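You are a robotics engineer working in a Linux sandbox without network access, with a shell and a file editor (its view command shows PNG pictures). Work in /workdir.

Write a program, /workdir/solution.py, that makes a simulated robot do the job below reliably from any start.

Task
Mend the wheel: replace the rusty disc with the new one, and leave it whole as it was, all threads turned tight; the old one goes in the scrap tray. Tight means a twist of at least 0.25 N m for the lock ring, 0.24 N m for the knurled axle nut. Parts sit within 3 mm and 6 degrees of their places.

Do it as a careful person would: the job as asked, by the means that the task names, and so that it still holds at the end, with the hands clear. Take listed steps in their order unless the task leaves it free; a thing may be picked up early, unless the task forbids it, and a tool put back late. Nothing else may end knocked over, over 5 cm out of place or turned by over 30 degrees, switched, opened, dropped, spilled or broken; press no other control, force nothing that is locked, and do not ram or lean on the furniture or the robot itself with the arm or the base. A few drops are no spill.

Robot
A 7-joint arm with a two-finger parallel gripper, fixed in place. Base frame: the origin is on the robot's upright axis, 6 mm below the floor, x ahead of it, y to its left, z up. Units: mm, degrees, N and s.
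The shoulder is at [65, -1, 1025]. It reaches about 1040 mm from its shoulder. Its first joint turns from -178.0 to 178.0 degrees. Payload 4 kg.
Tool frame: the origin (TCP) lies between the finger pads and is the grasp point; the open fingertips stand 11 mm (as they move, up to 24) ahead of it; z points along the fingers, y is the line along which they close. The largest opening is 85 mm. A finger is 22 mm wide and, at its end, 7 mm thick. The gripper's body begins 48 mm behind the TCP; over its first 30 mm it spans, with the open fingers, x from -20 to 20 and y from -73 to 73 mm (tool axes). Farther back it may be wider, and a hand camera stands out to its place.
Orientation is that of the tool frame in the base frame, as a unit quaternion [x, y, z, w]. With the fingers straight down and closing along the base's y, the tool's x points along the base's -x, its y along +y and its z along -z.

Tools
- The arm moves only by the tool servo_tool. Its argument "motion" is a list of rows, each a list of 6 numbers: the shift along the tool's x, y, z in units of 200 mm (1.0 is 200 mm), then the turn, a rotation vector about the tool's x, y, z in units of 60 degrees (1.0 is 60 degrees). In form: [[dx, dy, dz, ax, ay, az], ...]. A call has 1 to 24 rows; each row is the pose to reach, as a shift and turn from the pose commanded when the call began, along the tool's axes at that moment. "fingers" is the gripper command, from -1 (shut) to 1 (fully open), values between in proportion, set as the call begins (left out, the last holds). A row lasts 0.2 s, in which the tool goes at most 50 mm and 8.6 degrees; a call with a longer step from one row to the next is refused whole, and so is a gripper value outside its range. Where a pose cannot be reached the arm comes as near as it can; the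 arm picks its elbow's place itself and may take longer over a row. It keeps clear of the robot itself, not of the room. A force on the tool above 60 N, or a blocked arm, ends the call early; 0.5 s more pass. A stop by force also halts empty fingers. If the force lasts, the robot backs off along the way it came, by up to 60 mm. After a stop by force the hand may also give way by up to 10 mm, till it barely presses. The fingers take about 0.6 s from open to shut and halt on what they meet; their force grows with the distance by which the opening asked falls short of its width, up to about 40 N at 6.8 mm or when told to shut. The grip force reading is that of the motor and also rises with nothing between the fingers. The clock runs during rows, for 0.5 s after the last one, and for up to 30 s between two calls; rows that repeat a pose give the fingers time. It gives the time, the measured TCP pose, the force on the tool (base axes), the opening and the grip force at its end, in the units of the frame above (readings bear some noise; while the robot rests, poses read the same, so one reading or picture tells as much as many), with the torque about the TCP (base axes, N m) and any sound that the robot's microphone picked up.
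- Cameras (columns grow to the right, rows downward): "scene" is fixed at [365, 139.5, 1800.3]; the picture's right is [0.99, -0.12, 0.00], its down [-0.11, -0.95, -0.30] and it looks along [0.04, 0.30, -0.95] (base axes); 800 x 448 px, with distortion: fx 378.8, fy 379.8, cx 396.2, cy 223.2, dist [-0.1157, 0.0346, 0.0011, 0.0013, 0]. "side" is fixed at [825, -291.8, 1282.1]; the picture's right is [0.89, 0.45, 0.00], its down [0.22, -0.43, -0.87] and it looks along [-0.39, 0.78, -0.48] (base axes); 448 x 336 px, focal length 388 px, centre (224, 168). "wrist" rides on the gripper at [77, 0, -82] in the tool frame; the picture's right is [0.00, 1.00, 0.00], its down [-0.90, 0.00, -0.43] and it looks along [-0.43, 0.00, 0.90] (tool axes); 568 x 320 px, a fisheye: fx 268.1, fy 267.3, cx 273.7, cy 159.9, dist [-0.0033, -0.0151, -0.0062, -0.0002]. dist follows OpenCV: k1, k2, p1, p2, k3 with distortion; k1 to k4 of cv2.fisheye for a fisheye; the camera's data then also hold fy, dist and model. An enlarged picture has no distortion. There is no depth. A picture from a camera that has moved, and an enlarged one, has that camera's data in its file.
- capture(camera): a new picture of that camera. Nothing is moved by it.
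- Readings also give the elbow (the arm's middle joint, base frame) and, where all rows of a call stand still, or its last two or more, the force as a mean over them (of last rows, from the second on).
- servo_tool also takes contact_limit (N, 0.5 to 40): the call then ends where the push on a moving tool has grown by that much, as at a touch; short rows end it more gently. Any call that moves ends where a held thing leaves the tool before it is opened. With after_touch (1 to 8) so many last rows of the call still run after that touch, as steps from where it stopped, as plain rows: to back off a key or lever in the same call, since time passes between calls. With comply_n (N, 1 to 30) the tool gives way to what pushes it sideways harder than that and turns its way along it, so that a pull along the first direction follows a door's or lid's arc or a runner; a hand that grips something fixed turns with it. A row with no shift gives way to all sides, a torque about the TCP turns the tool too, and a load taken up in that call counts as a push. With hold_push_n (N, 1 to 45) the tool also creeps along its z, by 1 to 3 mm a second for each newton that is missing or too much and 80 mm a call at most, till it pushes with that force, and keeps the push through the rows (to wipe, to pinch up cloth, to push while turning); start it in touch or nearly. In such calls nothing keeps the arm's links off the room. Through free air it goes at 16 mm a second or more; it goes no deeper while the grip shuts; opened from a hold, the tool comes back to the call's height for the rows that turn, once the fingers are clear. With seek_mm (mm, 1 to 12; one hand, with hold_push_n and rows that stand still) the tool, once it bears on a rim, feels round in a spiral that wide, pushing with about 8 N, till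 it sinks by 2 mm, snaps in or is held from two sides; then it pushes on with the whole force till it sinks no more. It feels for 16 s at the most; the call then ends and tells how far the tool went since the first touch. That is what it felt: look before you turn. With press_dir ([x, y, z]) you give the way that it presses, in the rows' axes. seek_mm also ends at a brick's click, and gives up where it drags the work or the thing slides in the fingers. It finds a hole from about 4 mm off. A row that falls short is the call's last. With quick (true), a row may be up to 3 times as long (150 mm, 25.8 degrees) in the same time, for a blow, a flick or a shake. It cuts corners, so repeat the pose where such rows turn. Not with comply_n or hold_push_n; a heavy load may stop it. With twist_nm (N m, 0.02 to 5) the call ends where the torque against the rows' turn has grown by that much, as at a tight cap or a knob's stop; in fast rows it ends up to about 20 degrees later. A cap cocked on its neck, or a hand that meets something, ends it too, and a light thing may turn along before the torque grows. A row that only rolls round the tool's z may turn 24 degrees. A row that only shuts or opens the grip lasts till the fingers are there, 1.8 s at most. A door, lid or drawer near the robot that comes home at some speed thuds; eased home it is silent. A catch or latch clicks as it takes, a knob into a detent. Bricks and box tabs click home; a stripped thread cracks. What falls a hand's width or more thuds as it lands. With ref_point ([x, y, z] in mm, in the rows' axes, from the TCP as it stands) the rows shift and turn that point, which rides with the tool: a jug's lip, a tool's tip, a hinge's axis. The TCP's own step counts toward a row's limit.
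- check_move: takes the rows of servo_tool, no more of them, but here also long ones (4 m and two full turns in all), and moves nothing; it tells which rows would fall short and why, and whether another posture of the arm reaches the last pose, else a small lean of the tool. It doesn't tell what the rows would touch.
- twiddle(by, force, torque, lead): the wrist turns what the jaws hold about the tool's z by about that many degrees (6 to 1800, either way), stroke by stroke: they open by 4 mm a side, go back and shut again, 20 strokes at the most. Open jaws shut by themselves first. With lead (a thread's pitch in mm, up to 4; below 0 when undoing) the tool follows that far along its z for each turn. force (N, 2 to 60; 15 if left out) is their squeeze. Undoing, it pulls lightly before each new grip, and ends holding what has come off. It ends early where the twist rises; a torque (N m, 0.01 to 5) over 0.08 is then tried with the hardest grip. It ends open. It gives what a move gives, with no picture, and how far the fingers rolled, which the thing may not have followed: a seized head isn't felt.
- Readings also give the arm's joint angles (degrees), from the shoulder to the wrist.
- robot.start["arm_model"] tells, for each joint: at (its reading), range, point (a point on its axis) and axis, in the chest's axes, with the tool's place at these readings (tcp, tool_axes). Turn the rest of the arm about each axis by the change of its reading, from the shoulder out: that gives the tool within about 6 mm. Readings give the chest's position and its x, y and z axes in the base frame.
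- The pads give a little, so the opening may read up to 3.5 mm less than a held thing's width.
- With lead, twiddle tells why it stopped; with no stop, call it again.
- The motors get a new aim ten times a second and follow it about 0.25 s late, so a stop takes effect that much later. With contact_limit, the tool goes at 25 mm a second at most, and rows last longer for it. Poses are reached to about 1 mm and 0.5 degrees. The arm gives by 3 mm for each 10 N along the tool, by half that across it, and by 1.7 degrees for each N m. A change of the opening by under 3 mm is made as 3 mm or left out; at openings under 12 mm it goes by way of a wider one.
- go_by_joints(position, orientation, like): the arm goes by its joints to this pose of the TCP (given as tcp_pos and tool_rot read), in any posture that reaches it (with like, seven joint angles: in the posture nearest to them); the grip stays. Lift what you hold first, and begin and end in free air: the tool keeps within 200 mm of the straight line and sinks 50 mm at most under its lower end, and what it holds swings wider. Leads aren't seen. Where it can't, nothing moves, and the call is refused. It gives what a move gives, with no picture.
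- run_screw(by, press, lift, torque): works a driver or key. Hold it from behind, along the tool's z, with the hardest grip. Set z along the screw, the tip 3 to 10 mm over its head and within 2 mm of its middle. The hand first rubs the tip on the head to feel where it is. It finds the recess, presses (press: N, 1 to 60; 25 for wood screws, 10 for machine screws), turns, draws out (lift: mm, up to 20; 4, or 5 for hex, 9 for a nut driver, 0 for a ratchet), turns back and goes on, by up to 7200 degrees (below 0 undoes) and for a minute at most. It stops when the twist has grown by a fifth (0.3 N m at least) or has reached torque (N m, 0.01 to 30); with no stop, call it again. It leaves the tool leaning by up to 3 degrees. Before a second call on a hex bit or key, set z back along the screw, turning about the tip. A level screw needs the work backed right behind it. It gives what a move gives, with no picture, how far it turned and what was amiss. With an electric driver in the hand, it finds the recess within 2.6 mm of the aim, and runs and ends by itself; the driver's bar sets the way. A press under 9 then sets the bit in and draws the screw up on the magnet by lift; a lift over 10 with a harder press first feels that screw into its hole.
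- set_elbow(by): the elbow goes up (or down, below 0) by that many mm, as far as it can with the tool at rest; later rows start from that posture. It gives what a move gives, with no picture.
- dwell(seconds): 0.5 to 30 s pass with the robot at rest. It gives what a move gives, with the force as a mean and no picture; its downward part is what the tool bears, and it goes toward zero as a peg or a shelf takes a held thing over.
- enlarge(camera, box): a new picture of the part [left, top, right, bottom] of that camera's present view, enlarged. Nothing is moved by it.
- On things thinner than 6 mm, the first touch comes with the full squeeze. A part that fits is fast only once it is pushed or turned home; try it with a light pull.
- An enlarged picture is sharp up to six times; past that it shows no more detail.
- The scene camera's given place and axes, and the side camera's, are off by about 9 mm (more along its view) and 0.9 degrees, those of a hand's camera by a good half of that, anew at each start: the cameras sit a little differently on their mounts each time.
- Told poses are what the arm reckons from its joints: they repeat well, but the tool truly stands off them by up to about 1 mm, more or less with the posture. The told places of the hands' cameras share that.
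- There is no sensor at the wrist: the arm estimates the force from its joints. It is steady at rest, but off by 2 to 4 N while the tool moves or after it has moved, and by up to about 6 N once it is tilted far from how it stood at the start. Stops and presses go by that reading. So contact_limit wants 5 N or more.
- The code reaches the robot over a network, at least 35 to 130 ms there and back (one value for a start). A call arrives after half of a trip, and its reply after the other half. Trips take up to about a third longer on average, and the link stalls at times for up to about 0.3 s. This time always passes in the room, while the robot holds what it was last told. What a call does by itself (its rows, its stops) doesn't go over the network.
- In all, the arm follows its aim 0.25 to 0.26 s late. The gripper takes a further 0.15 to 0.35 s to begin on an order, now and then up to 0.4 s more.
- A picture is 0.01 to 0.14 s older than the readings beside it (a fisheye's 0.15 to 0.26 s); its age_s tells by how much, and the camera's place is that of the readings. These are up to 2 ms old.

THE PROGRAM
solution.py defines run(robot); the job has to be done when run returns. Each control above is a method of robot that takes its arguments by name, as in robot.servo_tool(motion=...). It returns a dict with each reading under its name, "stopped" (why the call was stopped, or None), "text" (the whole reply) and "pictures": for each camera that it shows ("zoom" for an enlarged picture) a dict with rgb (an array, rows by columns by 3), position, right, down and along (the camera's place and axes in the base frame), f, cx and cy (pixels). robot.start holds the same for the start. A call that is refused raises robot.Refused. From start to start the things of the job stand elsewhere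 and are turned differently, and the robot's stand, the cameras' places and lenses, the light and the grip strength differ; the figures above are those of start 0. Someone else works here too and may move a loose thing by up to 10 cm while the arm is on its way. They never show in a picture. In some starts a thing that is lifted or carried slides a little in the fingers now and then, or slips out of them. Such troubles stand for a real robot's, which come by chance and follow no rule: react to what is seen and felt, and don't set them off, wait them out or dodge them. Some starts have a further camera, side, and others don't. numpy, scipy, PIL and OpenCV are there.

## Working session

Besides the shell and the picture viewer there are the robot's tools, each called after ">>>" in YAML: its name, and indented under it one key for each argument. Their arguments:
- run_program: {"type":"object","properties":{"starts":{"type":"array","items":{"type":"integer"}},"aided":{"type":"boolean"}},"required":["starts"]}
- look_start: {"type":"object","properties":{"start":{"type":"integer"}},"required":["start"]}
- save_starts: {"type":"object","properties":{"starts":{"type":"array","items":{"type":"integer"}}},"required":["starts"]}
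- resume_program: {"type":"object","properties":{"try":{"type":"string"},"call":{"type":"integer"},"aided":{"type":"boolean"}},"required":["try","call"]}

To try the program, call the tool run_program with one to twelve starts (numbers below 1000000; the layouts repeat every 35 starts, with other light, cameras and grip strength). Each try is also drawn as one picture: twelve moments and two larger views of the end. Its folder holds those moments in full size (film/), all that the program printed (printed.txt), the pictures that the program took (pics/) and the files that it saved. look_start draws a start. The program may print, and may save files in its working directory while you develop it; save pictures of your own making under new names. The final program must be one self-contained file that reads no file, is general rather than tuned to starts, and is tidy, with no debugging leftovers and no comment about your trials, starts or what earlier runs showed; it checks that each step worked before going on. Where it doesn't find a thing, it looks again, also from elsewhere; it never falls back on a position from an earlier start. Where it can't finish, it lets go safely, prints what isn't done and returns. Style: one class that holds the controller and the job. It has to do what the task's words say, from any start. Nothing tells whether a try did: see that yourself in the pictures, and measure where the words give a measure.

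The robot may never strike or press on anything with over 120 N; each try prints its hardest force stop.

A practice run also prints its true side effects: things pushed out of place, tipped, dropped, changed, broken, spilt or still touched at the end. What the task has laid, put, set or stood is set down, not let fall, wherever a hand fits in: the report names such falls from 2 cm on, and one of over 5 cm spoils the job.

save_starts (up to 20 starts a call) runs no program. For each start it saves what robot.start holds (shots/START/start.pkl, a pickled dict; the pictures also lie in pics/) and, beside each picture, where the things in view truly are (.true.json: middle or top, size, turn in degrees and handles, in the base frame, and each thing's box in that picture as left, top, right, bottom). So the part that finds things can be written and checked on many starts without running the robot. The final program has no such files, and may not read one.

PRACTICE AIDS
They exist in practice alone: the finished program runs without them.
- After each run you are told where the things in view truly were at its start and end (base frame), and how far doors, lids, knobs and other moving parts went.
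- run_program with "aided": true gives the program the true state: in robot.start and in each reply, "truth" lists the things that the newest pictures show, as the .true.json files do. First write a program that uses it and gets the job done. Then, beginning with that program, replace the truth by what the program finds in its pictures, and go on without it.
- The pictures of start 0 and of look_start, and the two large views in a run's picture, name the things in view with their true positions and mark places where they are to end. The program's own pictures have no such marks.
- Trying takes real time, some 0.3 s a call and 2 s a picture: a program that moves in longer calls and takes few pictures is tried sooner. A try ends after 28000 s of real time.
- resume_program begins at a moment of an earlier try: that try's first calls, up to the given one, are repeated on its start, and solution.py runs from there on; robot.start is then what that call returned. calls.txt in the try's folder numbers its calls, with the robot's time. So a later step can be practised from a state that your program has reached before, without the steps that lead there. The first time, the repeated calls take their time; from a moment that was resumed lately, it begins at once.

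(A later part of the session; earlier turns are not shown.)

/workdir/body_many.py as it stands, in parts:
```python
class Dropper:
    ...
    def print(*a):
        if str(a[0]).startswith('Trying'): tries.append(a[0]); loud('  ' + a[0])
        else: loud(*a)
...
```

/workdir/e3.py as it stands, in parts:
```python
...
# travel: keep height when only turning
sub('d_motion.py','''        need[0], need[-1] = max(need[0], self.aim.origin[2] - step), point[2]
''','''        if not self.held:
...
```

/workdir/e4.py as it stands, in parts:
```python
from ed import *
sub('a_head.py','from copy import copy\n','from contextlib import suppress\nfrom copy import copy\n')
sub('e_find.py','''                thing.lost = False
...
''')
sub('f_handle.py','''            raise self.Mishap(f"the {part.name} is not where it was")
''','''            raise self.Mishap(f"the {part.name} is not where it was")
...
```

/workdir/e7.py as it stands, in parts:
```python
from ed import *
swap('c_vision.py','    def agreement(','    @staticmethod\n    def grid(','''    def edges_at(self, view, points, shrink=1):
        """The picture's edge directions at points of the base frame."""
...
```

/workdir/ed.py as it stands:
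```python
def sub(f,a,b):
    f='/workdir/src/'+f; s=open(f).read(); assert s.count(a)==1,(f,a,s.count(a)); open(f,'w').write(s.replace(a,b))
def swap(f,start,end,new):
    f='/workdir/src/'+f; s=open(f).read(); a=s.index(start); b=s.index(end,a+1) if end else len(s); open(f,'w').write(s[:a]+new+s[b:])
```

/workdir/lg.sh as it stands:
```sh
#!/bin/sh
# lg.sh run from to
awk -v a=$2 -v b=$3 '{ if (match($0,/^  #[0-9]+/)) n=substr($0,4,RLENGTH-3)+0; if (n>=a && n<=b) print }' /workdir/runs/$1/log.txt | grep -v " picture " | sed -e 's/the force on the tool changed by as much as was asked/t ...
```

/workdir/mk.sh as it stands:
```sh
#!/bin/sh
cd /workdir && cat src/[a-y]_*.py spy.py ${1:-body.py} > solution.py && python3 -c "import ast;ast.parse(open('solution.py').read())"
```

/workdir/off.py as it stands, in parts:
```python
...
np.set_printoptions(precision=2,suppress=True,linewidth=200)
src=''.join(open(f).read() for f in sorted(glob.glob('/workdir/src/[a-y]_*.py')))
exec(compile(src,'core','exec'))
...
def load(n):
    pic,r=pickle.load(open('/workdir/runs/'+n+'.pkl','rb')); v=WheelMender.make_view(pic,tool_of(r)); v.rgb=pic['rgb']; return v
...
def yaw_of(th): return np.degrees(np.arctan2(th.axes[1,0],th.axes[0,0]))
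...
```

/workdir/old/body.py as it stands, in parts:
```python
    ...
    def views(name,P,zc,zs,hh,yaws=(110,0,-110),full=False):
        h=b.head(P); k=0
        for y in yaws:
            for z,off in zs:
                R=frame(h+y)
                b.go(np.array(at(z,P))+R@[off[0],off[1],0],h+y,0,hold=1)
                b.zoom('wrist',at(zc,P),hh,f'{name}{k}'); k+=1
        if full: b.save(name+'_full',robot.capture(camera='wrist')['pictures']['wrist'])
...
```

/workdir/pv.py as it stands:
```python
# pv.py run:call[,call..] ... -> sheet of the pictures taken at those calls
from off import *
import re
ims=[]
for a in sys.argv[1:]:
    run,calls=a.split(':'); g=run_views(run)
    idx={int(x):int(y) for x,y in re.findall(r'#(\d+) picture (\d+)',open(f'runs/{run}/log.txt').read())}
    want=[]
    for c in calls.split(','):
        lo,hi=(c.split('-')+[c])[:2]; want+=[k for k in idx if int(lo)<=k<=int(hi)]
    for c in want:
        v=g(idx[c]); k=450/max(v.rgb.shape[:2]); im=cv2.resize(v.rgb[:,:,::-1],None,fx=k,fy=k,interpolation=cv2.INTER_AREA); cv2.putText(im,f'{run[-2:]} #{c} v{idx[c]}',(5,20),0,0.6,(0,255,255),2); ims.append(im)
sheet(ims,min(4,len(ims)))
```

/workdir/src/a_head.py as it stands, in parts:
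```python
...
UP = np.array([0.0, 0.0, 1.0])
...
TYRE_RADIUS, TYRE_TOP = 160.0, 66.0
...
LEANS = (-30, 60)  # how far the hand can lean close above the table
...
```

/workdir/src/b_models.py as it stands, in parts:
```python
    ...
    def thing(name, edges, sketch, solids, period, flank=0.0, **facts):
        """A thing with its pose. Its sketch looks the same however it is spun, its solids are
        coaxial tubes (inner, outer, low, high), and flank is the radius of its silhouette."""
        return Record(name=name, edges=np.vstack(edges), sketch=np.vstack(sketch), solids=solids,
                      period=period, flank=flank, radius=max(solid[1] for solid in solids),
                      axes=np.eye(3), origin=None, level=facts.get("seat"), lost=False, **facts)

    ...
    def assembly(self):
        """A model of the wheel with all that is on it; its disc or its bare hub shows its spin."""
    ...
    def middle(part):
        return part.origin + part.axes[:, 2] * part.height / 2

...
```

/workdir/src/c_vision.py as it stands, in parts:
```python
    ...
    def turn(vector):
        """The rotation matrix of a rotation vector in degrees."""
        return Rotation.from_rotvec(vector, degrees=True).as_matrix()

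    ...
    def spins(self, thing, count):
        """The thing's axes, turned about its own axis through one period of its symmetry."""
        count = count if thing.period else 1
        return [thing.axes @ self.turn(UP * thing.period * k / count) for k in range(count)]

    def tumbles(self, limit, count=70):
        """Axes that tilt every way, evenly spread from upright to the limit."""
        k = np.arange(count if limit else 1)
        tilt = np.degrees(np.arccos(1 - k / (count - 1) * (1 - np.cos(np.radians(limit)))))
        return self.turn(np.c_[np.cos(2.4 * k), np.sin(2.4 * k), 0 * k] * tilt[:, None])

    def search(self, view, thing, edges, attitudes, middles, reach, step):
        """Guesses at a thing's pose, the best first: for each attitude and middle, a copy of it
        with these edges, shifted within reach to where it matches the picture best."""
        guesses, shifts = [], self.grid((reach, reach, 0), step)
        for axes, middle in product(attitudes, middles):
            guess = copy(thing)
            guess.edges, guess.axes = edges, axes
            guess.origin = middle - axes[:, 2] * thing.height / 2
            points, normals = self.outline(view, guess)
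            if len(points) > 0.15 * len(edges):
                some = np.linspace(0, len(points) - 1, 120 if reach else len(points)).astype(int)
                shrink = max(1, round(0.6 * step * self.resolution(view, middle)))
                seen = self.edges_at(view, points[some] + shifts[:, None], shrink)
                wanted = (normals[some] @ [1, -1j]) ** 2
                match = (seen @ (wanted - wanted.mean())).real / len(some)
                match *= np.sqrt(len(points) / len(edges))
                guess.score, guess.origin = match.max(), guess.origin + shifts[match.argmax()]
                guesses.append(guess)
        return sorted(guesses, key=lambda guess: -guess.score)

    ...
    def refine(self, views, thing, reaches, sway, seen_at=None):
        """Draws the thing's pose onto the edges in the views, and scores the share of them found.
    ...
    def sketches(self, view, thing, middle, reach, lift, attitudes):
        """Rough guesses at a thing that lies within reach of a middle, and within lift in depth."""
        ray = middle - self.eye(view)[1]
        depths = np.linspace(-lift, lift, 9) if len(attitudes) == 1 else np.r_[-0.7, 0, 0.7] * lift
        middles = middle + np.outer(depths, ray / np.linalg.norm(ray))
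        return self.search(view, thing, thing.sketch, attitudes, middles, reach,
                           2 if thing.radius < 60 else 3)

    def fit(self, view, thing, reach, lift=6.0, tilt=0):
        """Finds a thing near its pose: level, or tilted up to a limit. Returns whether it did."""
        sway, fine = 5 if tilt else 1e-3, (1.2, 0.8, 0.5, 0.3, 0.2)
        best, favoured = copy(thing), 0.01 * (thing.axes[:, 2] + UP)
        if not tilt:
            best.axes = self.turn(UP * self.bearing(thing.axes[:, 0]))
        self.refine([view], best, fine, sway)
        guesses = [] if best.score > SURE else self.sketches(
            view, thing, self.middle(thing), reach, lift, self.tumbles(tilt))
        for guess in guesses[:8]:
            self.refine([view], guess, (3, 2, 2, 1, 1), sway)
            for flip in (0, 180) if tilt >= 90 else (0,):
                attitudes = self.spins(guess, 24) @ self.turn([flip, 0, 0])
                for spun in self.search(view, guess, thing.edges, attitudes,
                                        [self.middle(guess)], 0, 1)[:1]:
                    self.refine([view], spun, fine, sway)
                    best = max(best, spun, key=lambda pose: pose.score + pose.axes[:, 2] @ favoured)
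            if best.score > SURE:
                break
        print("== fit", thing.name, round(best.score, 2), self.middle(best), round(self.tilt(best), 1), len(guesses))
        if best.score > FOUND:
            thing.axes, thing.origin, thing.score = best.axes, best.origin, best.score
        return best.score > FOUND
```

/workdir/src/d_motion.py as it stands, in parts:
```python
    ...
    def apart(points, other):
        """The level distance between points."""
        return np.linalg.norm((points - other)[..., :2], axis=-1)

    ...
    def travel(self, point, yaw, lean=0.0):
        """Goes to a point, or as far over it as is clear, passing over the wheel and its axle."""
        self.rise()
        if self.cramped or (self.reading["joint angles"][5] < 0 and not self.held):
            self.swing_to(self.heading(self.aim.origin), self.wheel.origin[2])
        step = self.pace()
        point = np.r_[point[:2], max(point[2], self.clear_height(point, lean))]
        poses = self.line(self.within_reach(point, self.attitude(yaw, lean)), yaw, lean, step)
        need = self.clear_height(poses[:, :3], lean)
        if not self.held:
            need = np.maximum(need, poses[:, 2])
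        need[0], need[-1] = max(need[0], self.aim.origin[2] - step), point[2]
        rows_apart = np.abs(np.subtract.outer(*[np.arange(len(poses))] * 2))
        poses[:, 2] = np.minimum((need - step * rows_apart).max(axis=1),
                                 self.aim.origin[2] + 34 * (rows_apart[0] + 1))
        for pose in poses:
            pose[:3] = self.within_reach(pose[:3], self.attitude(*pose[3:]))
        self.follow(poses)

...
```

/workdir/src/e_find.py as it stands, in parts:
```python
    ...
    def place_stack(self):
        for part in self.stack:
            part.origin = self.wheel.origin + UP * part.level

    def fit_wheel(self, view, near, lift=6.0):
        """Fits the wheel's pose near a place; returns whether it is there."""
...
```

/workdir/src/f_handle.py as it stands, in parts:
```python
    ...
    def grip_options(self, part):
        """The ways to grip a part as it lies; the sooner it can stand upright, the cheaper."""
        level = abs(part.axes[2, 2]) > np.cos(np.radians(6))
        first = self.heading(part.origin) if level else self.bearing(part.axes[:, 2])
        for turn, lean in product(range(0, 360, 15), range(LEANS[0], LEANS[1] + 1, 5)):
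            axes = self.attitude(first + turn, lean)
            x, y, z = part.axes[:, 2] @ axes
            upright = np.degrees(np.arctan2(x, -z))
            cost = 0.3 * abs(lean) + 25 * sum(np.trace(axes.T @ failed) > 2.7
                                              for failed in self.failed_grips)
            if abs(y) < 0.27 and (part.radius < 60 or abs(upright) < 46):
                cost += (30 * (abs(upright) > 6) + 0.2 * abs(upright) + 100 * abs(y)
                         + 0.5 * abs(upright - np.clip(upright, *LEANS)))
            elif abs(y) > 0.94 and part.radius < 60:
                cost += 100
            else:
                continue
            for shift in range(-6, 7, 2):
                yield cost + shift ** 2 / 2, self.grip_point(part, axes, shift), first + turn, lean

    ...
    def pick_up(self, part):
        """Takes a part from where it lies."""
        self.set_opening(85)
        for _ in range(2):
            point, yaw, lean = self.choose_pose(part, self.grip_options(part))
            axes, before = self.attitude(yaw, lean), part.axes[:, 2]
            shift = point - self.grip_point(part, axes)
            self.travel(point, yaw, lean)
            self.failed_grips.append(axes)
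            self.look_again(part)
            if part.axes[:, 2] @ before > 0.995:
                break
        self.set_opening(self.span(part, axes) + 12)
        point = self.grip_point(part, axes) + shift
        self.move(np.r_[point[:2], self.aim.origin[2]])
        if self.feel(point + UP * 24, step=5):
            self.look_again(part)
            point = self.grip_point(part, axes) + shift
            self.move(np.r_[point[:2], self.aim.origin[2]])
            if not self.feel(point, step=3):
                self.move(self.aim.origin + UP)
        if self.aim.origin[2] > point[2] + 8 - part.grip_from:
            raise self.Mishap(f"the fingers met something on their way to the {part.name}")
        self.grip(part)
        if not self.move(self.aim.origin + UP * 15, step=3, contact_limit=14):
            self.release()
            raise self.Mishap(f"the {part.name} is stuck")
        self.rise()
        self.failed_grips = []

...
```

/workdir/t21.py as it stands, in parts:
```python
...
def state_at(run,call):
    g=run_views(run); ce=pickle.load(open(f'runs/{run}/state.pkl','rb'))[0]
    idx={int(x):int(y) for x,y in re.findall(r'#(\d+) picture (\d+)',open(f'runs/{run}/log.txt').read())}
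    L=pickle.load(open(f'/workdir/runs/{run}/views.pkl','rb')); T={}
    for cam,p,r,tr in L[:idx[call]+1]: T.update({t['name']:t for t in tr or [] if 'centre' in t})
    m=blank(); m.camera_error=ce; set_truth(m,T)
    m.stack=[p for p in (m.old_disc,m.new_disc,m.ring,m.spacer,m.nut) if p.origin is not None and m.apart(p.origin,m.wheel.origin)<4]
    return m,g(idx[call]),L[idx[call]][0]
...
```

View /workdir/pics/a.png

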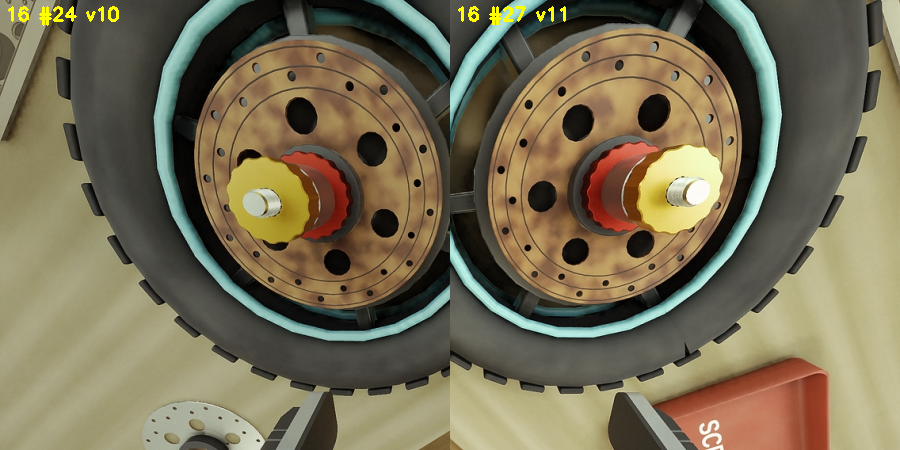

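```bash
cd /workdir && python3 - <<'E'
from t21 import *
m,v,cam=state_at('020_start16',27); m.camera_error[:]=0
for t in (m.tray,m.new_disc): t.origin=None
m.wheel.origin=np.array([651.07,193.3,817.14-71.5]); m.place_stack()
w=m.assembly()
for g in m.sketches(v,w,m.middle(w),27,16,m.tumbles(0))[:8]:
    s=g.score; o=m.middle(g); m.refine([v],g,(3,2,2,1,1),1e-3); s2=g.score
    sp=m.search(v,g,w.edges,m.spins(g,24),[m.middle(g)],0,1)
    y=[(round(yaw_of(k)),round(float(k.score),2)) for k in sp[:3]]
    m.refine([v],sp[0],(1.2,.8,.5,.3,.2),1e-3); print('%.2f'%s,o,'%.2f'%s2,m.middle(g),y,'%.2f'%sp[0].score)
print(yaw_of(m.old_disc))
E
./lg.sh 020_start16 50 56 | grep "=="
```

```text
0.62 [657.07 190.3  817.14] 0.43 [656.36 189.76 816.96] [(37, 0.33), (42, 0.33), (45, 0.26)] 0.29
0.61 [655.88 191.05 820.89] 0.42 [656.63 190.12 818.35] [(42, 0.35), (40, 0.35), (37, 0.34)] 0.31
0.60 [661.26 186.55 813.39] 0.43 [661.16 186.4  812.85] [(37, 0.36), (42, 0.33), (40, 0.32)] 0.35
0.58 [660.69 188.79 824.63] 0.31 [660.51 189.02 825.71] [(33, 0.22), (35, 0.22), (50, 0.21)] 0.23
0.58 [662.45 185.81 809.65] 0.43 [661.55 186.49 811.6 ] [(37, 0.34), (42, 0.33), (40, 0.32)] 0.37
0.54 [658.32 187.28 832.12] 0.29 [658.25 188.65 831.34] [(50, 0.21), (7, 0.2), (32, 0.2)] 0.18
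0.54 [653.51 186.54 828.38] 0.30 [653.69 186.39 828.42] [(32, 0.15), (42, 0.15), (7, 0.15)] 0.19
0.52 [663.63 191.06 805.9 ] 0.28 [663.94 190.01 804.36] [(42, 0.17), (37, 0.16), (40, 0.16)] 0.24
-80.0
== fit wheel 0.74 [659.05 188.58 816.05] 0.0 9
== fit wheel 0.75 [658.8 203. 817.91] 0.0 9
```

```bash
cd /workdir && cat > t26.py <<'E'
# uncalibrated wheel fits from perturbed priors
from t22 import *
from multiprocessing import Pool
cv2.setNumThreads(1)
def one(run):
    log=open(f'runs/{run}/log.txt').read(); rng=np.random.default_rng(1); out=[]
    if '== cal' not in log: return []
    for c in [int(a) for a in re.findall(r'#(\d+) picture \d+ zoom',log.split('== cal')[0])][-12:]:
        m,v,cam=state_at(run,c); m.camera_error=np.zeros(6); o=m.wheel.origin; m.tray.origin=m.new_disc.origin=None
        for k in range(5):
            m.wheel.axes=m.turn(UP*rng.uniform(0,60)); out.append(m.fit_wheel(v,o+rng.normal(0,4,3),16))
    return out
runs={}
for f in sorted(glob.glob('runs/01[7-9]*')+glob.glob('runs/02[01]*')): runs[f.split('start')[1]]=f.split('/')[1]
t=time.time()
with Pool(2) as p: R=sum(p.map(one,runs.values()),[])
print(len(R),len(R)-sum(R),time.time()-t)
E
export OMP_NUM_THREADS=1; python3 t26.py; python3 - <<'E'
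from ed import *
sub('c_vision.py','[self.middle(guess)], 0, 1)[:1]','[self.middle(guess)], thing.radius // 22 and 3, 1)[:1]')
E
python3 t26.py; python3 t24.py | tail -1;  python3 - <<'E'
from ed import *
sub('c_vision.py','thing.radius // 22 and 3, 1)[:1]','3, 1)[:1]')
E
python3 t24.py | tail -1
```

```text
1200 6 72.72579026222229
1200 2 71.24069547653198
116 right 0.75 right&found 0.7413793103448276 wrong&found 0.12931034482758622 time 0.6957020202327587
116 right 0.75 right&found 0.7413793103448276 wrong&found 0.12931034482758622 time 0.7345522182241379
```

```bash
cd /workdir && export OMP_NUM_THREADS=1; python3 - <<'E'
from ed import *
sub('c_vision.py','120 if reach else len(points))','120)')
E
head -c 900 t14.py; timeout 500 python3 t14.py 2>&1 | tail -14 | cut -c1-200
```

```text
from ds import *
import builtins,off
off.print=lambda *a:None
rng=np.random.default_rng(0)
D=[s for s in pickle.load(open('ds18.pkl','rb')) if s[7]]
G={};R={};bad=[]
mode=sys.argv[1]
for run,k,ce,T,n,ax,o,_ in D[::int(sys.argv[2])]:
    if run not in G: G[run]=run_views(run)
    v=G[run](k); m=blank(); m.camera_error=ce; set_truth(m,T); th=getattr(m,n); true=th.origin.copy()
    ray=o-v.origin; ray/=np.linalg.norm(ray)
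    th.axes=ax@m.turn(UP*rng.uniform(0,60)); th.origin=o+rng.uniform(-1,1,3)*[8,8,0]+ray*rng.uniform(-1,1)*(2 if mode=='level' else 14)
    t=time.time()
    ok=m.fit(v,th,10) if mode=='level' else m.fit(v,th,10,14,90 if th.radius<60 else 50)
    e=np.linalg.norm(m.middle(th)-o-UP*th.height/2); R.setdefault(n,[]).append((ok,getattr(th,'score',0),e,m.tilt(th),time.time()-t))
    if not ok or e>1.5 or th.score<0.7: print(run,k,n,ok,round(getattr(th,'score',0),2),th.origin-o,Traceback (most recent call last):
  File "/workdir/t14.py", line 7, in <module>
    mode=sys.argv[1]
         ~~~~~~~~^^^
IndexError: list index out of range
```

```bash
cd /workdir && export OMP_NUM_THREADS=1; (timeout 500 python3 t14.py level 2 2>&1 | tail -9 | cut -c1-170 > o1.txt &  timeout 500 python3 t14.py free 2 2>&1 | tail -22 | cut -c1-170 > o2.txt; wait); cat o1.txt o2.txt
```

```text
018_start11 27 new_disc True 0.95 [ 0.85 -1.09  0.89] [ 0.56 -0.12  1.3 ] 0.0
018_start11 42 spacer False 0 [ 6.92 -2.67  0.74] [ 6.79 -2.03  0.88] 0.8
018_start11 59 ring False 0 [-8.11  0.59 -0.91] [-8.14  1.41 -0.35] 0.3
018_start12 52 spacer True 0.7 [-0.   -0.06 -0.02] [ 0.05 -0.34 -0.28] 0.0
old_disc 114 ok 1.0 score [0.83 0.89 0.93] err [0.06 0.19 0.67] tilt [0. 0. 0.] t 0.104503823999773
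nut 45 ok 1.0 score [0.78 0.8  0.85] err [0.06 0.19 0.23] tilt [0. 0. 0.] t 0.1445152547624376
spacer 20 ok 0.95 score [0.   0.66 0.81] err [0.19 1.84 7.38] tilt [0.   0.04 0.77] t 0.13660075664520263
ring 41 ok 0.975609756097561 score [0.   0.69 0.84] err [0.07 0.92 8.19] tilt [0.   0.   0.29] t 0.24486638278495976
new_disc 33 ok 1.0 score [0.83 0.87 0.94] err [0.11 0.7  1.64] tilt [0. 0. 0.] t 0.09963754451636112
018_start0 30 old_disc False 0 [-4.85  4.19  4.15] [-3.47  3.67  4.26] 0.3
018_start3 61 ring False 0 [ 2.09 -4.82 10.65] [ 1.98 -4.59 12.02] 0.2
018_start10 14 old_disc False 0 [ 5.31 -3.79  3.16] [ 6.1  -4.22  3.34] 0.2
018_start10 37 spacer True 0.7 [0.08 0.08 0.2 ] [ 0.84 -0.1   0.59] 0.9
018_start10 41 ring False 0 [-7.76  3.5   0.03] [-6.4   3.69  1.72] 0.8
018_start10 49 ring False 0 [9.72 8.8  9.95] [11.06  9.05 11.49] 0.7
018_start10 67 ring False 0 [  0.31   0.66 -13.01] [  0.64   0.84 -10.48] 2.2
018_start11 37 old_disc False 0 [-1.26 -7.29  8.98] [-1.26 -6.39  8.19] 0.3
018_start13 23 spacer True 0.67 [-0.01 -0.01  0.06] [-0.85  0.25  1.21] 0.2
018_start13 48 old_disc True 0.63 [-0.15 -0.32 -3.28] [-0.68 -0.22 -3.03] 4.4
old_disc 114 ok 0.9736842105263158 score [0.   0.86 0.93] err [ 0.03  0.12 11.64] tilt [0.22 0.38 4.36] t 0.3956762573175263
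nut 45 ok 1.0 score [0.78 0.8  0.85] err [0.07 0.15 0.19] tilt [0.16 0.28 0.66] t 0.6200937059190538
spacer 20 ok 1.0 score [0.67 0.7  0.84] err [0.27 0.58 1.22] tilt [0.45 1.08 3.78] t 0.43240376710891726
ring 41 ok 0.9024390243902439 score [0.   0.   0.84] err [ 0.08 11.88 16.43] tilt [0.15 0.69 2.15] t 0.6694302617049799
new_disc 33 ok 1.0 score [0.88 0.88 0.94] err [0.05 0.4  1.33] tilt [0.45 0.6  0.61] t 0.3272476413033225
```

```bash
cd /workdir && export OMP_NUM_THREADS=1; sed -i "s#'/workdir/src/\[a-y\]_\*.py'#'/workdir/'+__import__('os').environ.get('SRC','src')+'/[a-y]_*.py'#" off.py; export SRC=src_v20; (timeout 500 python3 t14.py level 2 2>&1 | grep -c False &  timeout 500 python3 t14.py free 2 2>&1 | grep False | cut -c1-40; wait); unset SRC; ./mk.sh body_many.py
```

```text
3
018_start0 30 old_disc False 0 [-4.85  4
018_start3 61 ring False 0 [ 2.09 -4.82 
018_start10 14 old_disc False 0 [ 5.31 -
018_start10 41 ring False 0 [-7.76  3.5 
018_start10 49 ring False 0 [9.72 8.8  9
018_start10 67 ring False 0 [  0.31   0.
018_start11 37 old_disc False 0 [-1.26 -
```

>>> run_program:
  starts: [23,24,29,31,32,33]
  aided: true

```text
start 23: the program ran to its end; ended at 1620 s after 875 calls; force stops 0; side effects: none; picture: runs/023_start23/film.png
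truly, at the start (base frame, mm): rear scooter wheel middle [530.0, 470.0, 816.0], turned -51.0 degrees; new disc middle [285.0, 634.0, 751.0], turned 84.0 degrees; axle spacer middle [530.0, 470.0, 850.0], turned -51.0 degrees; lock ring middle [530.0, 470.0, 830.0], turned -51.0 degrees; knurled axle nut middle [530.0, 470.0, 870.0], turned 19.0 degrees; rusty disc middle [530.0, 470.0, 818.0], turned -51.0 degrees; scrap tray top [787.0, 233.0, 749.0], turned -18.0 degrees
truly, at the end (base frame, mm): rear scooter wheel middle [530.0, 471.0, 816.0], turned -51.0 degrees; new disc middle [285.0, 634.0, 751.0], turned 84.0 degrees; axle spacer middle [314.0, 501.0, 757.0], turned -116.0 degrees; lock ring middle [525.0, 255.0, 751.0], turned -8.0 degrees; knurled axle nut middle [604.0, 270.0, 751.0], turned 18.0 degrees; rusty disc middle [788.0, 234.0, 755.0], turned 127.0 degrees; scrap tray top [787.0, 233.0, 749.0], turned -18.0 degrees; scrap tray middle [787.0, 233.0, 759.0], turned -18.0 degrees
n #224 r208 z7 t180 -> r220 z7 t0 1 ok #282
s #299 r86 z63 t62 -> r218 z13 t0 1 ok #331
r #347 r96 z61 t3 -> r216 z7 t0 2 ok #449
n #466 r87 z54 t41 -> r214 z7 t0 10 ok #512
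s #528 r173 z19 t49 -> r217 z13 t0 1 ok #560
r #576 r63 z76 t0 -> r215 z7 t0 1 ok #607
n #623 r46 z76 t0 -> r214 z7 t0 1 ok #654
s #670 r93 z57 t146 -> r218 z13 t180 1 ok #700
o #715 r66 z101 t34 -> r353 z11 t0 2 ok #768
o #783 r4 z84 t7 -> r350 z11 t0 1 ok #820
o #835 r73 z82 t16 -> r350 z11 t0 1 ok #874

start 24: the program ran to its end; ended at 1613 s after 865 calls; force stops 0; side effects: none; picture: runs/023_start24/film.png
truly, at the start (base frame, mm): rear scooter wheel middle [467.0, 407.0, 820.0], turned -37.0 degrees; new disc middle [236.0, 598.0, 754.0], turned -88.0 degrees; axle spacer middle [467.0, 407.0, 853.0], turned -37.0 degrees; lock ring middle [467.0, 407.0, 834.0], turned 42.0 degrees; knurled axle nut middle [467.0, 407.0, 872.0], turned -37.0 degrees; rusty disc middle [467.0, 407.0, 821.0], turned -37.0 degrees; scrap tray top [767.0, 250.0, 752.0], turned -58.0 degrees
truly, at the end (base frame, mm): 
n #229 r88 z55 t90 -> r218 z7 t0 2 ok #278
s #295 r62 z81 t0 -> r218 z12 t0 1 ok #326
r #343 r225 z6 t180 -> r219 z6 t0 1 ok #402
n #419 r120 z65 t0 -> r216 z7 t0 1 ok #450
s #466 r91 z57 t159 -> r219 z12 t180 1 ok #497
r #514 r98 z56 t145 -> r217 z6 t0 2 ok #575
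n #591 r84 z55 t90 -> r217 z7 t0 1 ok #651
s #668 r48 z81 t180 -> r219 z13 t180 1 ok #699
o #714 r0 z73 t0 -> r0 z73 t0 1 ok #754
o #769 r0 z73 t0 -> r0 z73 t0 1 ok #810
o #825 r0 z73 t0 -> r0 z73 t0 1 ok #864

start 29: the program ran to its end; ended at 1603 s after 877 calls; force stops 0; side effects: none; picture: runs/023_start29/film.png
truly, at the start (base frame, mm): rear scooter wheel middle [334.0, 547.0, 802.0], turned -21.0 degrees; new disc middle [-14.0, 626.0, 737.0], turned -102.0 degrees; axle spacer middle [334.0, 547.0, 836.0], turned -21.0 degrees; lock ring middle [334.0, 547.0, 816.0], turned 128.0 degrees; knurled axle nut middle [334.0, 547.0, 856.0], turned -174.0 degrees; rusty disc middle [334.0, 547.0, 804.0], turned -21.0 degrees; scrap tray top [688.0, 375.0, 735.0], turned -59.0 degrees
truly, at the end (base frame, mm): rear scooter wheel middle [334.0, 547.0, 802.0], turned -21.0 degrees; new disc middle [-14.0, 626.0, 737.0], turned -102.0 degrees; axle spacer middle [499.0, 408.0, 743.0], turned 25.0 degrees; lock ring middle [108.0, 557.0, 737.0], turned -174.0 degrees; knurled axle nut middle [440.0, 352.0, 737.0], turned -31.0 degrees; rusty disc middle [689.0, 375.0, 741.0], turned 77.0 degrees; scrap tray top [688.0, 374.0, 735.0], turned -59.0 degrees; scrap tray middle [688.0, 374.0, 745.0], turned -59.0 degrees
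n #229 r32 z82 t28 -> r215 z6 t0 1 ok #260
s #276 r124 z70 t180 -> r218 z12 t180 2 ok #329
r #346 r219 z6 t0 -> r219 z6 t0 1 ok #402
n #419 r215 z6 t0 -> r215 z6 t0 1 ok #450
s #466 r87 z61 t32 -> r215 z12 t0 1 ok #497
r #513 r219 z6 t180 -> r227 z6 t0 1 ok #569
n #586 r95 z54 t133 -> r222 z6 t0 1 ok #643
s #683 r208 z12 t180 -> r216 z12 t180 2 ok #717
o #732 r96 z67 t5 -> r395 z10 t0 1 ok #770
o #785 r3 z82 t8 -> r393 z10 t0 1 ok #822
o #837 r83 z72 t9 -> r395 z10 t0 1 ok #876

start 31: the program ran to its end; ended at 1719 s after 891 calls; force stops 0; side effects: hub nut on the floor; picture: runs/023_start31/film.png
truly, at the start (base frame, mm): rear scooter wheel middle [546.0, 160.0, 812.0], turned -58.0 degrees; new disc middle [362.0, 519.0, 746.0], turned -99.0 degrees; axle spacer middle [546.0, 160.0, 845.0], turned -58.0 degrees; lock ring middle [546.0, 160.0, 825.0], turned -5.0 degrees; knurled axle nut middle [546.0, 160.0, 865.0], turned -9.0 degrees; rusty disc middle [546.0, 160.0, 813.0], turned -58.0 degrees; scrap tray top [592.0, -184.0, 744.0], turned -108.0 degrees
truly, at the end (base frame, mm): rear scooter wheel middle [546.0, 160.0, 812.0], turned -58.0 degrees; new disc middle [362.0, 519.0, 746.0], turned -99.0 degrees; axle spacer middle [731.0, 50.0, 752.0], turned -11.0 degrees; lock ring middle [546.0, 376.0, 746.0], turned 135.0 degrees; knurled axle nut middle [1184.0, -210.0, 16.0], turned 15.0 degrees; rusty disc middle [594.0, -183.0, 750.0], turned -171.0 degrees; scrap tray top [592.0, -184.0, 744.0], turned -108.0 degrees; scrap tray middle [592.0, -184.0, 754.0], turned -108.0 degrees
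n #225 r47 z76 t180 -> r233 z7 t0 1 ok #281
s #298 r172 z12 t0 -> r215 z12 t0 1 ok #329
r #345 r117 z64 t15 -> r216 z6 t0 1 ok #376
n #392 r85 z55 t90 -> r217 z7 t0 2 ok #446
s #463 r90 z58 t139 -> r216 z12 t180 2 ok #509
r #525 r98 z56 t35 -> r216 z6 t0 1 ok #556
n #573 r533 z-678 t102 -> r738 z-724 t90 1 FAIL the axle nut was not found #667
s #681 r86 z61 t52 -> r216 z12 t0 1 ok #713
o #728 r51 z96 t51 -> r347 z10 t0 1 ok #767
o #782 r51 z95 t51 -> r346 z10 t0 1 ok #837
o #852 r72 z82 t16 -> r347 z10 t0 1 ok #890

start 32: the program ran to its end; ended at 1688 s after 901 calls; force stops 0; side effects: none; picture: runs/023_start32/film.png
truly, at the start (base frame, mm): rear scooter wheel middle [600.0, 290.0, 821.0], turned -70.0 degrees; new disc middle [440.0, 553.0, 755.0], turned -8.0 degrees; axle spacer middle [600.0, 290.0, 854.0], turned -70.0 degrees; lock ring middle [600.0, 290.0, 834.0], turned -70.0 degrees; knurled axle nut middle [600.0, 290.0, 876.0], turned -93.0 degrees; rusty disc middle [600.0, 290.0, 822.0], turned -70.0 degrees; scrap tray top [801.0, 7.0, 753.0], turned -63.0 degrees
truly, at the end (base frame, mm): rear scooter wheel middle [600.0, 290.0, 821.0], turned -70.0 degrees; new disc middle [440.0, 553.0, 755.0], turned -8.0 degrees; axle spacer middle [605.0, 77.0, 761.0], turned 169.0 degrees; lock ring middle [300.0, 546.0, 755.0], turned -177.0 degrees; knurled axle nut middle [424.0, 416.0, 756.0], turned 169.0 degrees; rusty disc middle [799.0, 6.0, 759.0], turned -157.0 degrees; scrap tray top [801.0, 7.0, 753.0], turned -63.0 degrees; scrap tray middle [801.0, 7.0, 763.0], turned -63.0 degrees
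n #263 r174 z7 t0 -> r215 z7 t0 1 ok #294
s #310 r94 z56 t157 -> r215 z12 t180 1 ok #342
r #359 r393 z6 t0 -> r393 z6 t0 1 ok #406
n #422 r215 z7 t0 -> r215 z7 t0 4 ok #526
s #543 r207 z12 t0 -> r216 z12 t0 1 ok #574
r #592 r89 z58 t7 -> r394 z6 t0 1 ok #624
n #640 r61 z76 t0 -> r216 z7 t0 2 ok #691
s #707 r95 z58 t131 -> r214 z12 t180 1 ok #739
o #754 r26 z117 t60 -> r346 z10 t0 1 ok #793
o #808 r52 z95 t51 -> r347 z10 t0 1 ok #848
o #863 r3 z82 t9 -> r347 z10 t0 1 ok #900

start 33: the program ran to its end; ended at 2105 s after 1139 calls; force stops 0; side effects: none; picture: runs/023_start33/film.png
truly, at the start (base frame, mm): rear scooter wheel middle [355.0, 472.0, 808.0], turned -41.0 degrees; new disc middle [135.0, 734.0, 743.0], turned 53.0 degrees; axle spacer middle [355.0, 472.0, 842.0], turned -41.0 degrees; lock ring middle [355.0, 472.0, 823.0], turned -177.0 degrees; knurled axle nut middle [355.0, 472.0, 860.0], turned -41.0 degrees; rusty disc middle [355.0, 472.0, 810.0], turned -42.0 degrees; scrap tray top [652.0, 289.0, 741.0], turned -15.0 degrees
truly, at the end (base frame, mm): rear scooter wheel middle [355.0, 472.0, 808.0], turned -41.0 degrees; new disc middle [135.0, 734.0, 743.0], turned 53.0 degrees; axle spacer middle [246.0, 657.0, 749.0], turned -37.0 degrees; lock ring middle [462.0, 278.0, 743.0], turned -175.0 degrees; knurled axle nut middle [139.0, 552.0, 743.0], turned -91.0 degrees; rusty disc middle [653.0, 289.0, 747.0], turned -157.0 degrees; scrap tray top [652.0, 289.0, 741.0], turned -15.0 degrees; scrap tray middle [652.0, 289.0, 751.0], turned -15.0 degrees
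n #226 r95 z54 t133 -> r226 z6 t0 1 ok #282
s #299 r128 z70 t0 -> r214 z12 t0 1 ok #330
r #346 r130 z64 t0 -> r216 z6 t0 1 ok #377
n #393 r93 z56 t68 -> r216 z6 t0 3 ok #459
s #475 r172 z12 t0 -> r215 z12 t0 1 ok #506
r #522 r80 z59 t122 -> r221 z6 t0 5 ok #624
n #641 r101 z52 t149 -> r231 z6 t0 3 ok #929
s #946 r48 z81 t0 -> r216 z12 t0 1 ok #977
o #992 r60 z97 t40 -> r350 z10 t0 1 ok #1030
o #1045 r33 z112 t55 -> r349 z10 t0 1 ok #1084
o #1099 r14 z130 t71 -> r349 z10 t0 1 ok #1138
```

```bash
cd /workdir; ls runs/023_start24 runs/023_start24/film | head -30 | tr '\n' ' '; echo; grep -n "truth" runs/023_start24/log.txt | tail -2; grep "in tray" runs/023_start24/log.txt; for s in 23 24 29 31 32 33; do grep -h "Trying" runs/023_start$s/log.txt; done | sort | uniq -c | sort -rn | cut -c1-150; ./lg.sh 023_start23 470 495 | grep -v likely | cut -c1-200 | head -40
```

```text
runs/023_start24: calls.txt film film.png log.txt pics printed.txt solution.py state.pkl views.pkl  runs/023_start24/film: 00_0s.png 01_45s.png 02_96s.png 03_158s.png 04_253s.png 05_401s.png 06_553s.png 07_725s.png 08_896s.png 09_1117s.png 10_1379s.png 11_1613s.png 
988:    truth axle spacer [576.0, 217.0, 771.0] 161.0 180
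990:    truth axle spacer [577.0, 217.0, 760.0] 161.0 180
== in tray -0.03868221015231334 -0.25187660988129096 3.5641635085878147 5.9764155237611605e-06
== in tray 0.6057080534858791 -0.20236906556251646 4.105200904187132 4.182619578303747e-06
== in tray 1.602707512709342 -1.8041170432034508 3.6449456014172057 3.306651113363206e-06
     21   Trying again: the spacer slipped out of the fingers.
     20   Trying again: the axle nut slipped out of the fingers.
     18   Trying again: the rusty disc slipped out of the fingers.
     13   Trying again: the lock ring slipped out of the fingers.
      9   Trying again: a pose was out of reach.
      4   Trying again: the fingers met something on their way to the axle nut.
      3   Trying again: the lock ring is not where it was.
      3   Trying again: the axle nut is not where it was.
      2   Trying again: the fingers met something on their way to the lock ring.
      2   Trying again: the axle nut could not be stood on the table.
      1   Trying again: the fingers missed the rusty disc.
      1   Trying again: the fingers met something on their way to the spacer.
 #470 863s [567.7, 364.1, 869.1] y66.5 [0.2 0.1] F [-1.6, -1.0, 1.8] Tz 0.08 g 13.9 0.1 {'fingers': -0.67}
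 #471 864s [567.7, 364.1, 869.1] y66.5 [0.2 0.1] F [-1.6, -0.8, 1.6] Tz 0.07 g 13.9 0.0 
 | out of reach, approached as far as the arm can: row 1 (row 1: joint 7 at its end (1 is at the shoulder); short by 32.0 mm and 1.0 degrees)
 Trying again: a pose was out of reach.
 #472 865s [567.7, 364.0, 869.1] y66.5 [0.2 0.1] F [-1.6, -1.0, 1.7] Tz 0.06 g 28.1 0.1 {'fingers': -0.34}
 #473 866s [567.6, 362.8, 878.4] y66.0 [0.2 0.1] F [-1.6, -1.6, 1.8] Tz -0.08 g 28.1 0.0 
 | out of reach, approached as far as the arm can: row 1 (row 1: joint 7 at its end (1 is at the shoulder); short by 22.0 mm and 1.0 degrees)
 Trying again: a pose was out of reach.
 #474 867s [567.6, 363.0, 878.6] y66.0 [0.2 0.1] F [-1.4, -1.7, 1.8] Tz -0.07 g 42.0 0.1 {'fingers': -0.01}
 #475 868s [567.8, 361.4, 888.7] y65.5 [0.2 0.1] F [-2.9, 0.1, 3.6] Tz 0.01 g 42.0 0.1 
 | out of reach, approached as far as the arm can: row 1 (row 1: joint 7 at its end (1 is at the shoulder); short by 33.0 mm and 0.0 degrees)
 Trying again: a pose was out of reach.
 #476 869s [568.0, 361.4, 889.1] y65.5 [0.2 0.1] F [-2.6, 0.0, 3.7] Tz -0.02 g 55.9 0.1 {'fingers': 0.32}
 #477 870s [568.1, 359.6, 897.3] y65.5 [0.2 0.1] F [-3.2, -0.7, 2.5] Tz -0.1 g 55.9 0.0 
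 | out of reach, approached as far as the arm can: row 1 (row 1: joint 7 at its end (1 is at the shoulder); short by 29.0 mm and 0.0 degrees)
 Trying again: a pose was out of reach.
 #478 871s [568.0, 360.2, 897.8] y65.2 [0.1 0.3] F [-3.1, -0.9, 2.4] Tz 0.07 g 70.1 0.0 {'fingers': 0.64}
 #479 872s [568.0, 357.7, 907.8] y64.7 [-0.1 0.4] F [-1.9, -0.7, 1.9] Tz 0.01 g 70.1 0.1 
 | out of reach, approached as far as the arm can: row 1 (row 1: joint 7 at its end (1 is at the shoulder); short by 24.0 mm and 1.0 degrees)
 Trying again: a pose was out of reach.
 #480 873s [567.9, 357.9, 907.9] y64.7 [0.1 0.3] F [-1.9, -0.7, 2.2] Tz 0.0 g 84.0 0.0 {'fingers': 0.98}
 #481 874s [567.9, 356.3, 917.7] y64.2 [-0.1 0.4] F [-2.5, 0.8, 1.7] Tz -0.16 g 84.0 0.0 
 | out of reach, approached as far as the arm can: row 1 (row 1: joint 7 at its end (1 is at the shoulder); short by 18.0 mm and 0.0 degrees)
 Trying again: a pose was out of reach.
 #482 875s [569.1, 353.9, 928.2] y63.8 [-0.4 0.6] F [-1.4, -1.4, 2.7] Tz -0.08 g 84.0 0.0 
 | out of reach, approached as far as the arm can: row 1 (row 1: joint 7 at its end (1 is at the shoulder); short by 13.0 mm and 1.0 degrees)
 Trying again: a pose was out of reach.
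 #483 876s [569.1, 352.7, 938.7] y63.2 [-0.1 0.4] F [-1.6, -0.5, 0.8] Tz -0.02 g 84.0 0.1 
 | out of reach, approached as far as the arm can: row 1 (row 1: joint 7 at its end (1 is at the shoulder); short by 25.0 mm and 1.0 degrees)
 Trying again: a pose was out of reach.
 #484 876s [569.3, 351.2, 946.9] y62.7 [-0.7 0.3] F [-1.8, -1.0, 1.1] Tz -0.02 g 84.0 0.0 
 | out of reach, approached as far as the arm can: row 1 (row 1: joint 7 at its end (1 is at the shoulder); short by 18.0 mm and 1.0 degrees)
 Trying again: a pose was out of reach.
 #485 878s [566.9, 351.2, 964.0] y62.8 [0.4 0.1] F [-1.2, -2.3, -0.5] Tz 0.01 g 84.0 0.0 
 #486 888s [422.4, 249.7, 1064.5] y144.5 [ 0.1 -0. ] F [-2.8, -0.4, 0.8] Tz 0.14 g 84.0 0.1 
 #487 891s [568.6, 351.4, 968.9] y62.7 [-0.1 0.2] F [-4.0, -0.4, 2.0] Tz 0.02 g 84.0 0.0 
 #488 892s [568.3, 364.5, 968.8] y35.9 [-0.2 0.2] F [-1.5, -0.8, 1.9] Tz 0.05 g 84.0 0.0 
== fit axle nut 0.86 [561.34 388.99 799.65] 41.0 210
== pose 109.2 [564.02 379.68 817.02] 106 40
 #492 915s [563.2, 379.9, 925.6] y106.3 [-10.3 35.4] F [-0.3, -1.3, 2.8] Tz -0.12 g 84.0 0.0 
```

```bash
cd /workdir && python3 - <<'E'
from t21 import *
run='023_start23'
idx={int(y):int(x) for x,y in re.findall(r'#(\d+) picture (\d+)',open(f'runs/{run}/log.txt').read())}
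for k,(cam,p,r,tr) in enumerate(pickle.load(open(f'runs/{run}/views.pkl','rb'))):
    if 435<idx[k]<470: print(idx[k],np.round(r['joint angles']))
E
./lg.sh 023_start23 446 468 | grep "^ #" | cut -c1-70;  ./lg.sh 023_start33 641 930 | grep "DROP\|Trying\|== pose\|== gap\|fit axle nut 0.[6-9]" | cut -c1-75 | head -60; python3 pv.py 023_start24:864
```

```text
436 [39. 49. 12. 79. -3. 60. 44.]
449 [-42.  77. -62. 117. -28.   1. 120.]
454 [   3.   58.  -61.   59. -132.  -85.   93.]
460 [   2.   66.  -57.   69. -126.  -71.   88.]
 #446 821s [516.1, 242.2, 771.1] y74.1 [13.7 47.8] F [1.2, -1.3, 1.4] 
 #447 822s [515.5, 242.4, 816.0] y74.1 [13.8 47.7] F [-0.6, 1.0, 0.7] 
 #450 826s [515.7, 242.4, 815.6] y74.1 [13.7 47.8] F [-0.8, 0.9, 0.9] 
 #451 827s [515.9, 242.7, 861.7] y74.0 [13.8 47.7] F [-1.7, -0.5, 0.3]
 #452 831s [600.6, 262.4, 925.6] y-34.3 [-0. -0.1] F [-3.5, -1.3, 1.3]
 #455 834s [600.7, 262.3, 925.8] y-34.2 [ 0.1 -0.1] F [-3.6, -1.4, 1.3
 #456 835s [600.0, 261.5, 925.8] y-34.2 [ 0.1 -0. ] F [-3.5, -1.6, 1.8
 #457 839s [600.1, 261.9, 829.5] y-34.2 [ 0.1 -0.1] F [-1.5, -0.4, 2.6
 #458 841s [600.3, 261.9, 795.4] y-34.2 [ 0.1 -0.1] F [-0.1, -1.0, 2.6
 #461 844s [600.2, 261.8, 795.5] y-34.2 [ 0.1 -0.1] F [-0.1, -1.0, 2.5
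 #462 846s [600.2, 261.8, 770.8] y-34.2 [ 0.1 -0.1] F [-1.8, -1.2, 3.1
 #463 848s [600.3, 261.9, 771.2] y-34.2 [ 0.1 -0.1] F [-1.5, -1.0, 3.4
 #464 850s [600.4, 261.8, 786.1] y-34.2 [ 0.1 -0. ] F [-1.7, -2.3, 0.9
 #465 852s [600.3, 261.8, 848.7] y-34.2 [ 0.1 -0. ] F [-0.5, 0.2, -0.3
 #466 856s [529.5, 471.5, 925.6] y44.8 [ 0. -0.1] F [-0.8, -1.3, 0.3] 
 #467 857s [551.3, 411.6, 926.0] y57.2 [ 0. -0.3] F [-2.3, -0.1, 0.4] 
 #468 860s [567.8, 364.1, 869.3] y66.5 [0.2 0.1] F [-1.6, -1.0, 1.8] T
== pose 0.9 [170.04 580.74 762.39] 124 0
 DROP r101 z52 t149
 Trying again: the axle nut slipped out of the fingers.
== fit axle nut 0.8 [258.33 494.97 790.97] 148.6 210
== pose 209.3 [260.71 494.41 813.63] 167 -10
== fit axle nut 0.91 [257.46 494.89 790.14] 149.0 0
== fit axle nut 0.77 [256.95 495.09 789.86] 149.0 210
== pose 0.9 [136.96 538.18 749.01] 35 60
== gap axle nut 0.1
== fit axle nut 0.74 [162.94 546.21 752.99] 90.0 210
== pose 101.2 [162.94 546.21 771.75] 142 0
== fit axle nut 0.68 [163.98 546.56 750.64] 91.3 210
== pose 56.2 [146.73 533.48 755.66] 37 60
== fit axle nut 0.68 [162.91 546.05 752.8 ] 90.1 210
== fit axle nut 0.73 [163.04 546.27 752.79] 90.1 210
== pose 0.9 [138.12 538.52 748.57] 35 60
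== gap axle nut 0.5
== fit axle nut 0.71 [155.84 550.66 752.74] 90.0 210
== pose 101.2 [155.84 550.66 771.51] 140 0
== fit axle nut 0.7 [156.65 551.01 750.75] 91.3 210
== pose 55.8 [139.02 538.44 755.78] 35 60
== fit axle nut 0.72 [155.51 550.35 752.92] 90.1 210
== fit axle nut 0.72 [155.58 550.5 752.9 ] 90.1 210
== pose 0.9 [137.72 538.7 748.48] 35 60
== gap axle nut 0.6
== fit axle nut 0.71 [155.79 551.29 752.68] 90.0 210
== pose 101.2 [155.79 551.29 771.44] 140 0
== fit axle nut 0.7 [157.06 551.59 750.72] 91.2 210
== pose 55.8 [139.45 539. 755.75] 36 60
== fit axle nut 0.71 [155.97 551.15 752.95] 90.1 210
== fit axle nut 0.74 [156. 551.4 752.5] 90.1 210
== pose 0.9 [138.03 539.01 748.87] 35 60
== gap axle nut 0.2
== fit axle nut 0.71 [155.85 551.24 752.51] 90.0 210
== pose 101.2 [155.85 551.24 771.27] 140 0
== fit axle nut 0.69 [157.33 551.61 750.46] 91.3 210
== pose 55.8 [139.64 539.13 755.49] 35 60
== fit axle nut 0.7 [155.93 551.19 752.68] 90.0 210
== fit axle nut 0.75 [155.84 551.19 752.69] 90.1 210
 Trying again: the axle nut could not be stood on the table.
== pose 0.9 [138.57 538.59 748.7 ] 35 60
== gap axle nut 0.6
== fit axle nut 0.71 [156.49 551.07 752.75] 90.0 210
== pose 101.2 [156.49 551.07 771.51] 140 0
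== fit axle nut 0.71 [157.67 551.29 750.4 ] 91.2 210
== pose 55.7 [140.04 538.72 755.42] 35 60
== fit axle nut 0.72 [156.4 551.01 752.99] 90.0 210
== fit axle nut 0.74 [156.37 551.15 752.5 ] 90.1 210
== pose 0.9 [138.16 539.16 748.81] 35 60
== gap axle nut 0.2
== fit axle nut 0.71 [156.03 551.33 752.63] 90.0 210
== pose 101.2 [156.03 551.33 771.39] 140 0
== fit axle nut 0.68 [156.59 551.95 752.91] 90.0 210
== pose 55.0 [138.8 539.71 757.87] 35 60
== fit axle nut 0.71 [156.1 550.99 752.85] 90.0 210
== fit axle nut 0.75 [155.88 551.42 752.43] 90.1 210
== pose 0.9 [138.19 538.97 748.95] 35 60
== gap axle nut 0.2
== fit axle nut 0.72 [156.38 550.76 752.64] 90.0 210
== pose 101.2 [156.38 550.76 771.4 ] 140 0
```

View /workdir/pics/a.png

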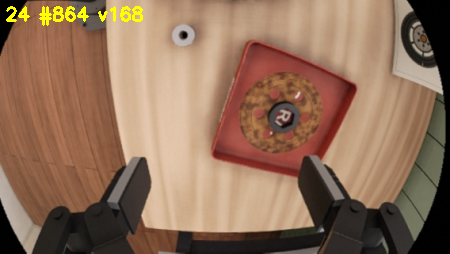

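```bash
cd /workdir && python3 - <<'E'
from ed import *
sub('d_motion.py','self.reading["joint angles"][5] < 0 and not self.held','self.reading["joint angles"][5] < LEAST_BEND and not self.held')
sub('a_head.py','PALM = ','LEAST_BEND = 30.0  # a wrist that is straighter than this may turn over\nPALM = ')
sub('f_handle.py','''            elif abs(y) > 0.94 and part.radius < 60:
''','''            elif abs(y) > 0.94 and part.radius < 60 and at_wheel:
''')
sub('f_handle.py','''        for turn, lean in product(range(0, 360, 15), range(LEANS''','''        at_wheel = self.apart(part.origin, self.wheel.origin) < TYRE_RADIUS + 35
        for turn, lean in product(range(0, 360, 15), range(LEANS''')
sub('f_handle.py','for _ in range(2):\n            point, yaw, lean = self.choose','for _ in range(3):\n            point, yaw, lean = self.choose')
sub('c_vision.py','0.01 * (thing.axes[:, 2] + UP)','0.02 * thing.axes[:, 2] + 0.005 * UP')
E
sed -i 's/^SALT, P_SMALL, P_DISC = .*/SALT, P_SMALL, P_DISC = 1, 0.6, 0.6/' body_drop.py; ./mk.sh body_drop.py
```

```text
(no output)
```

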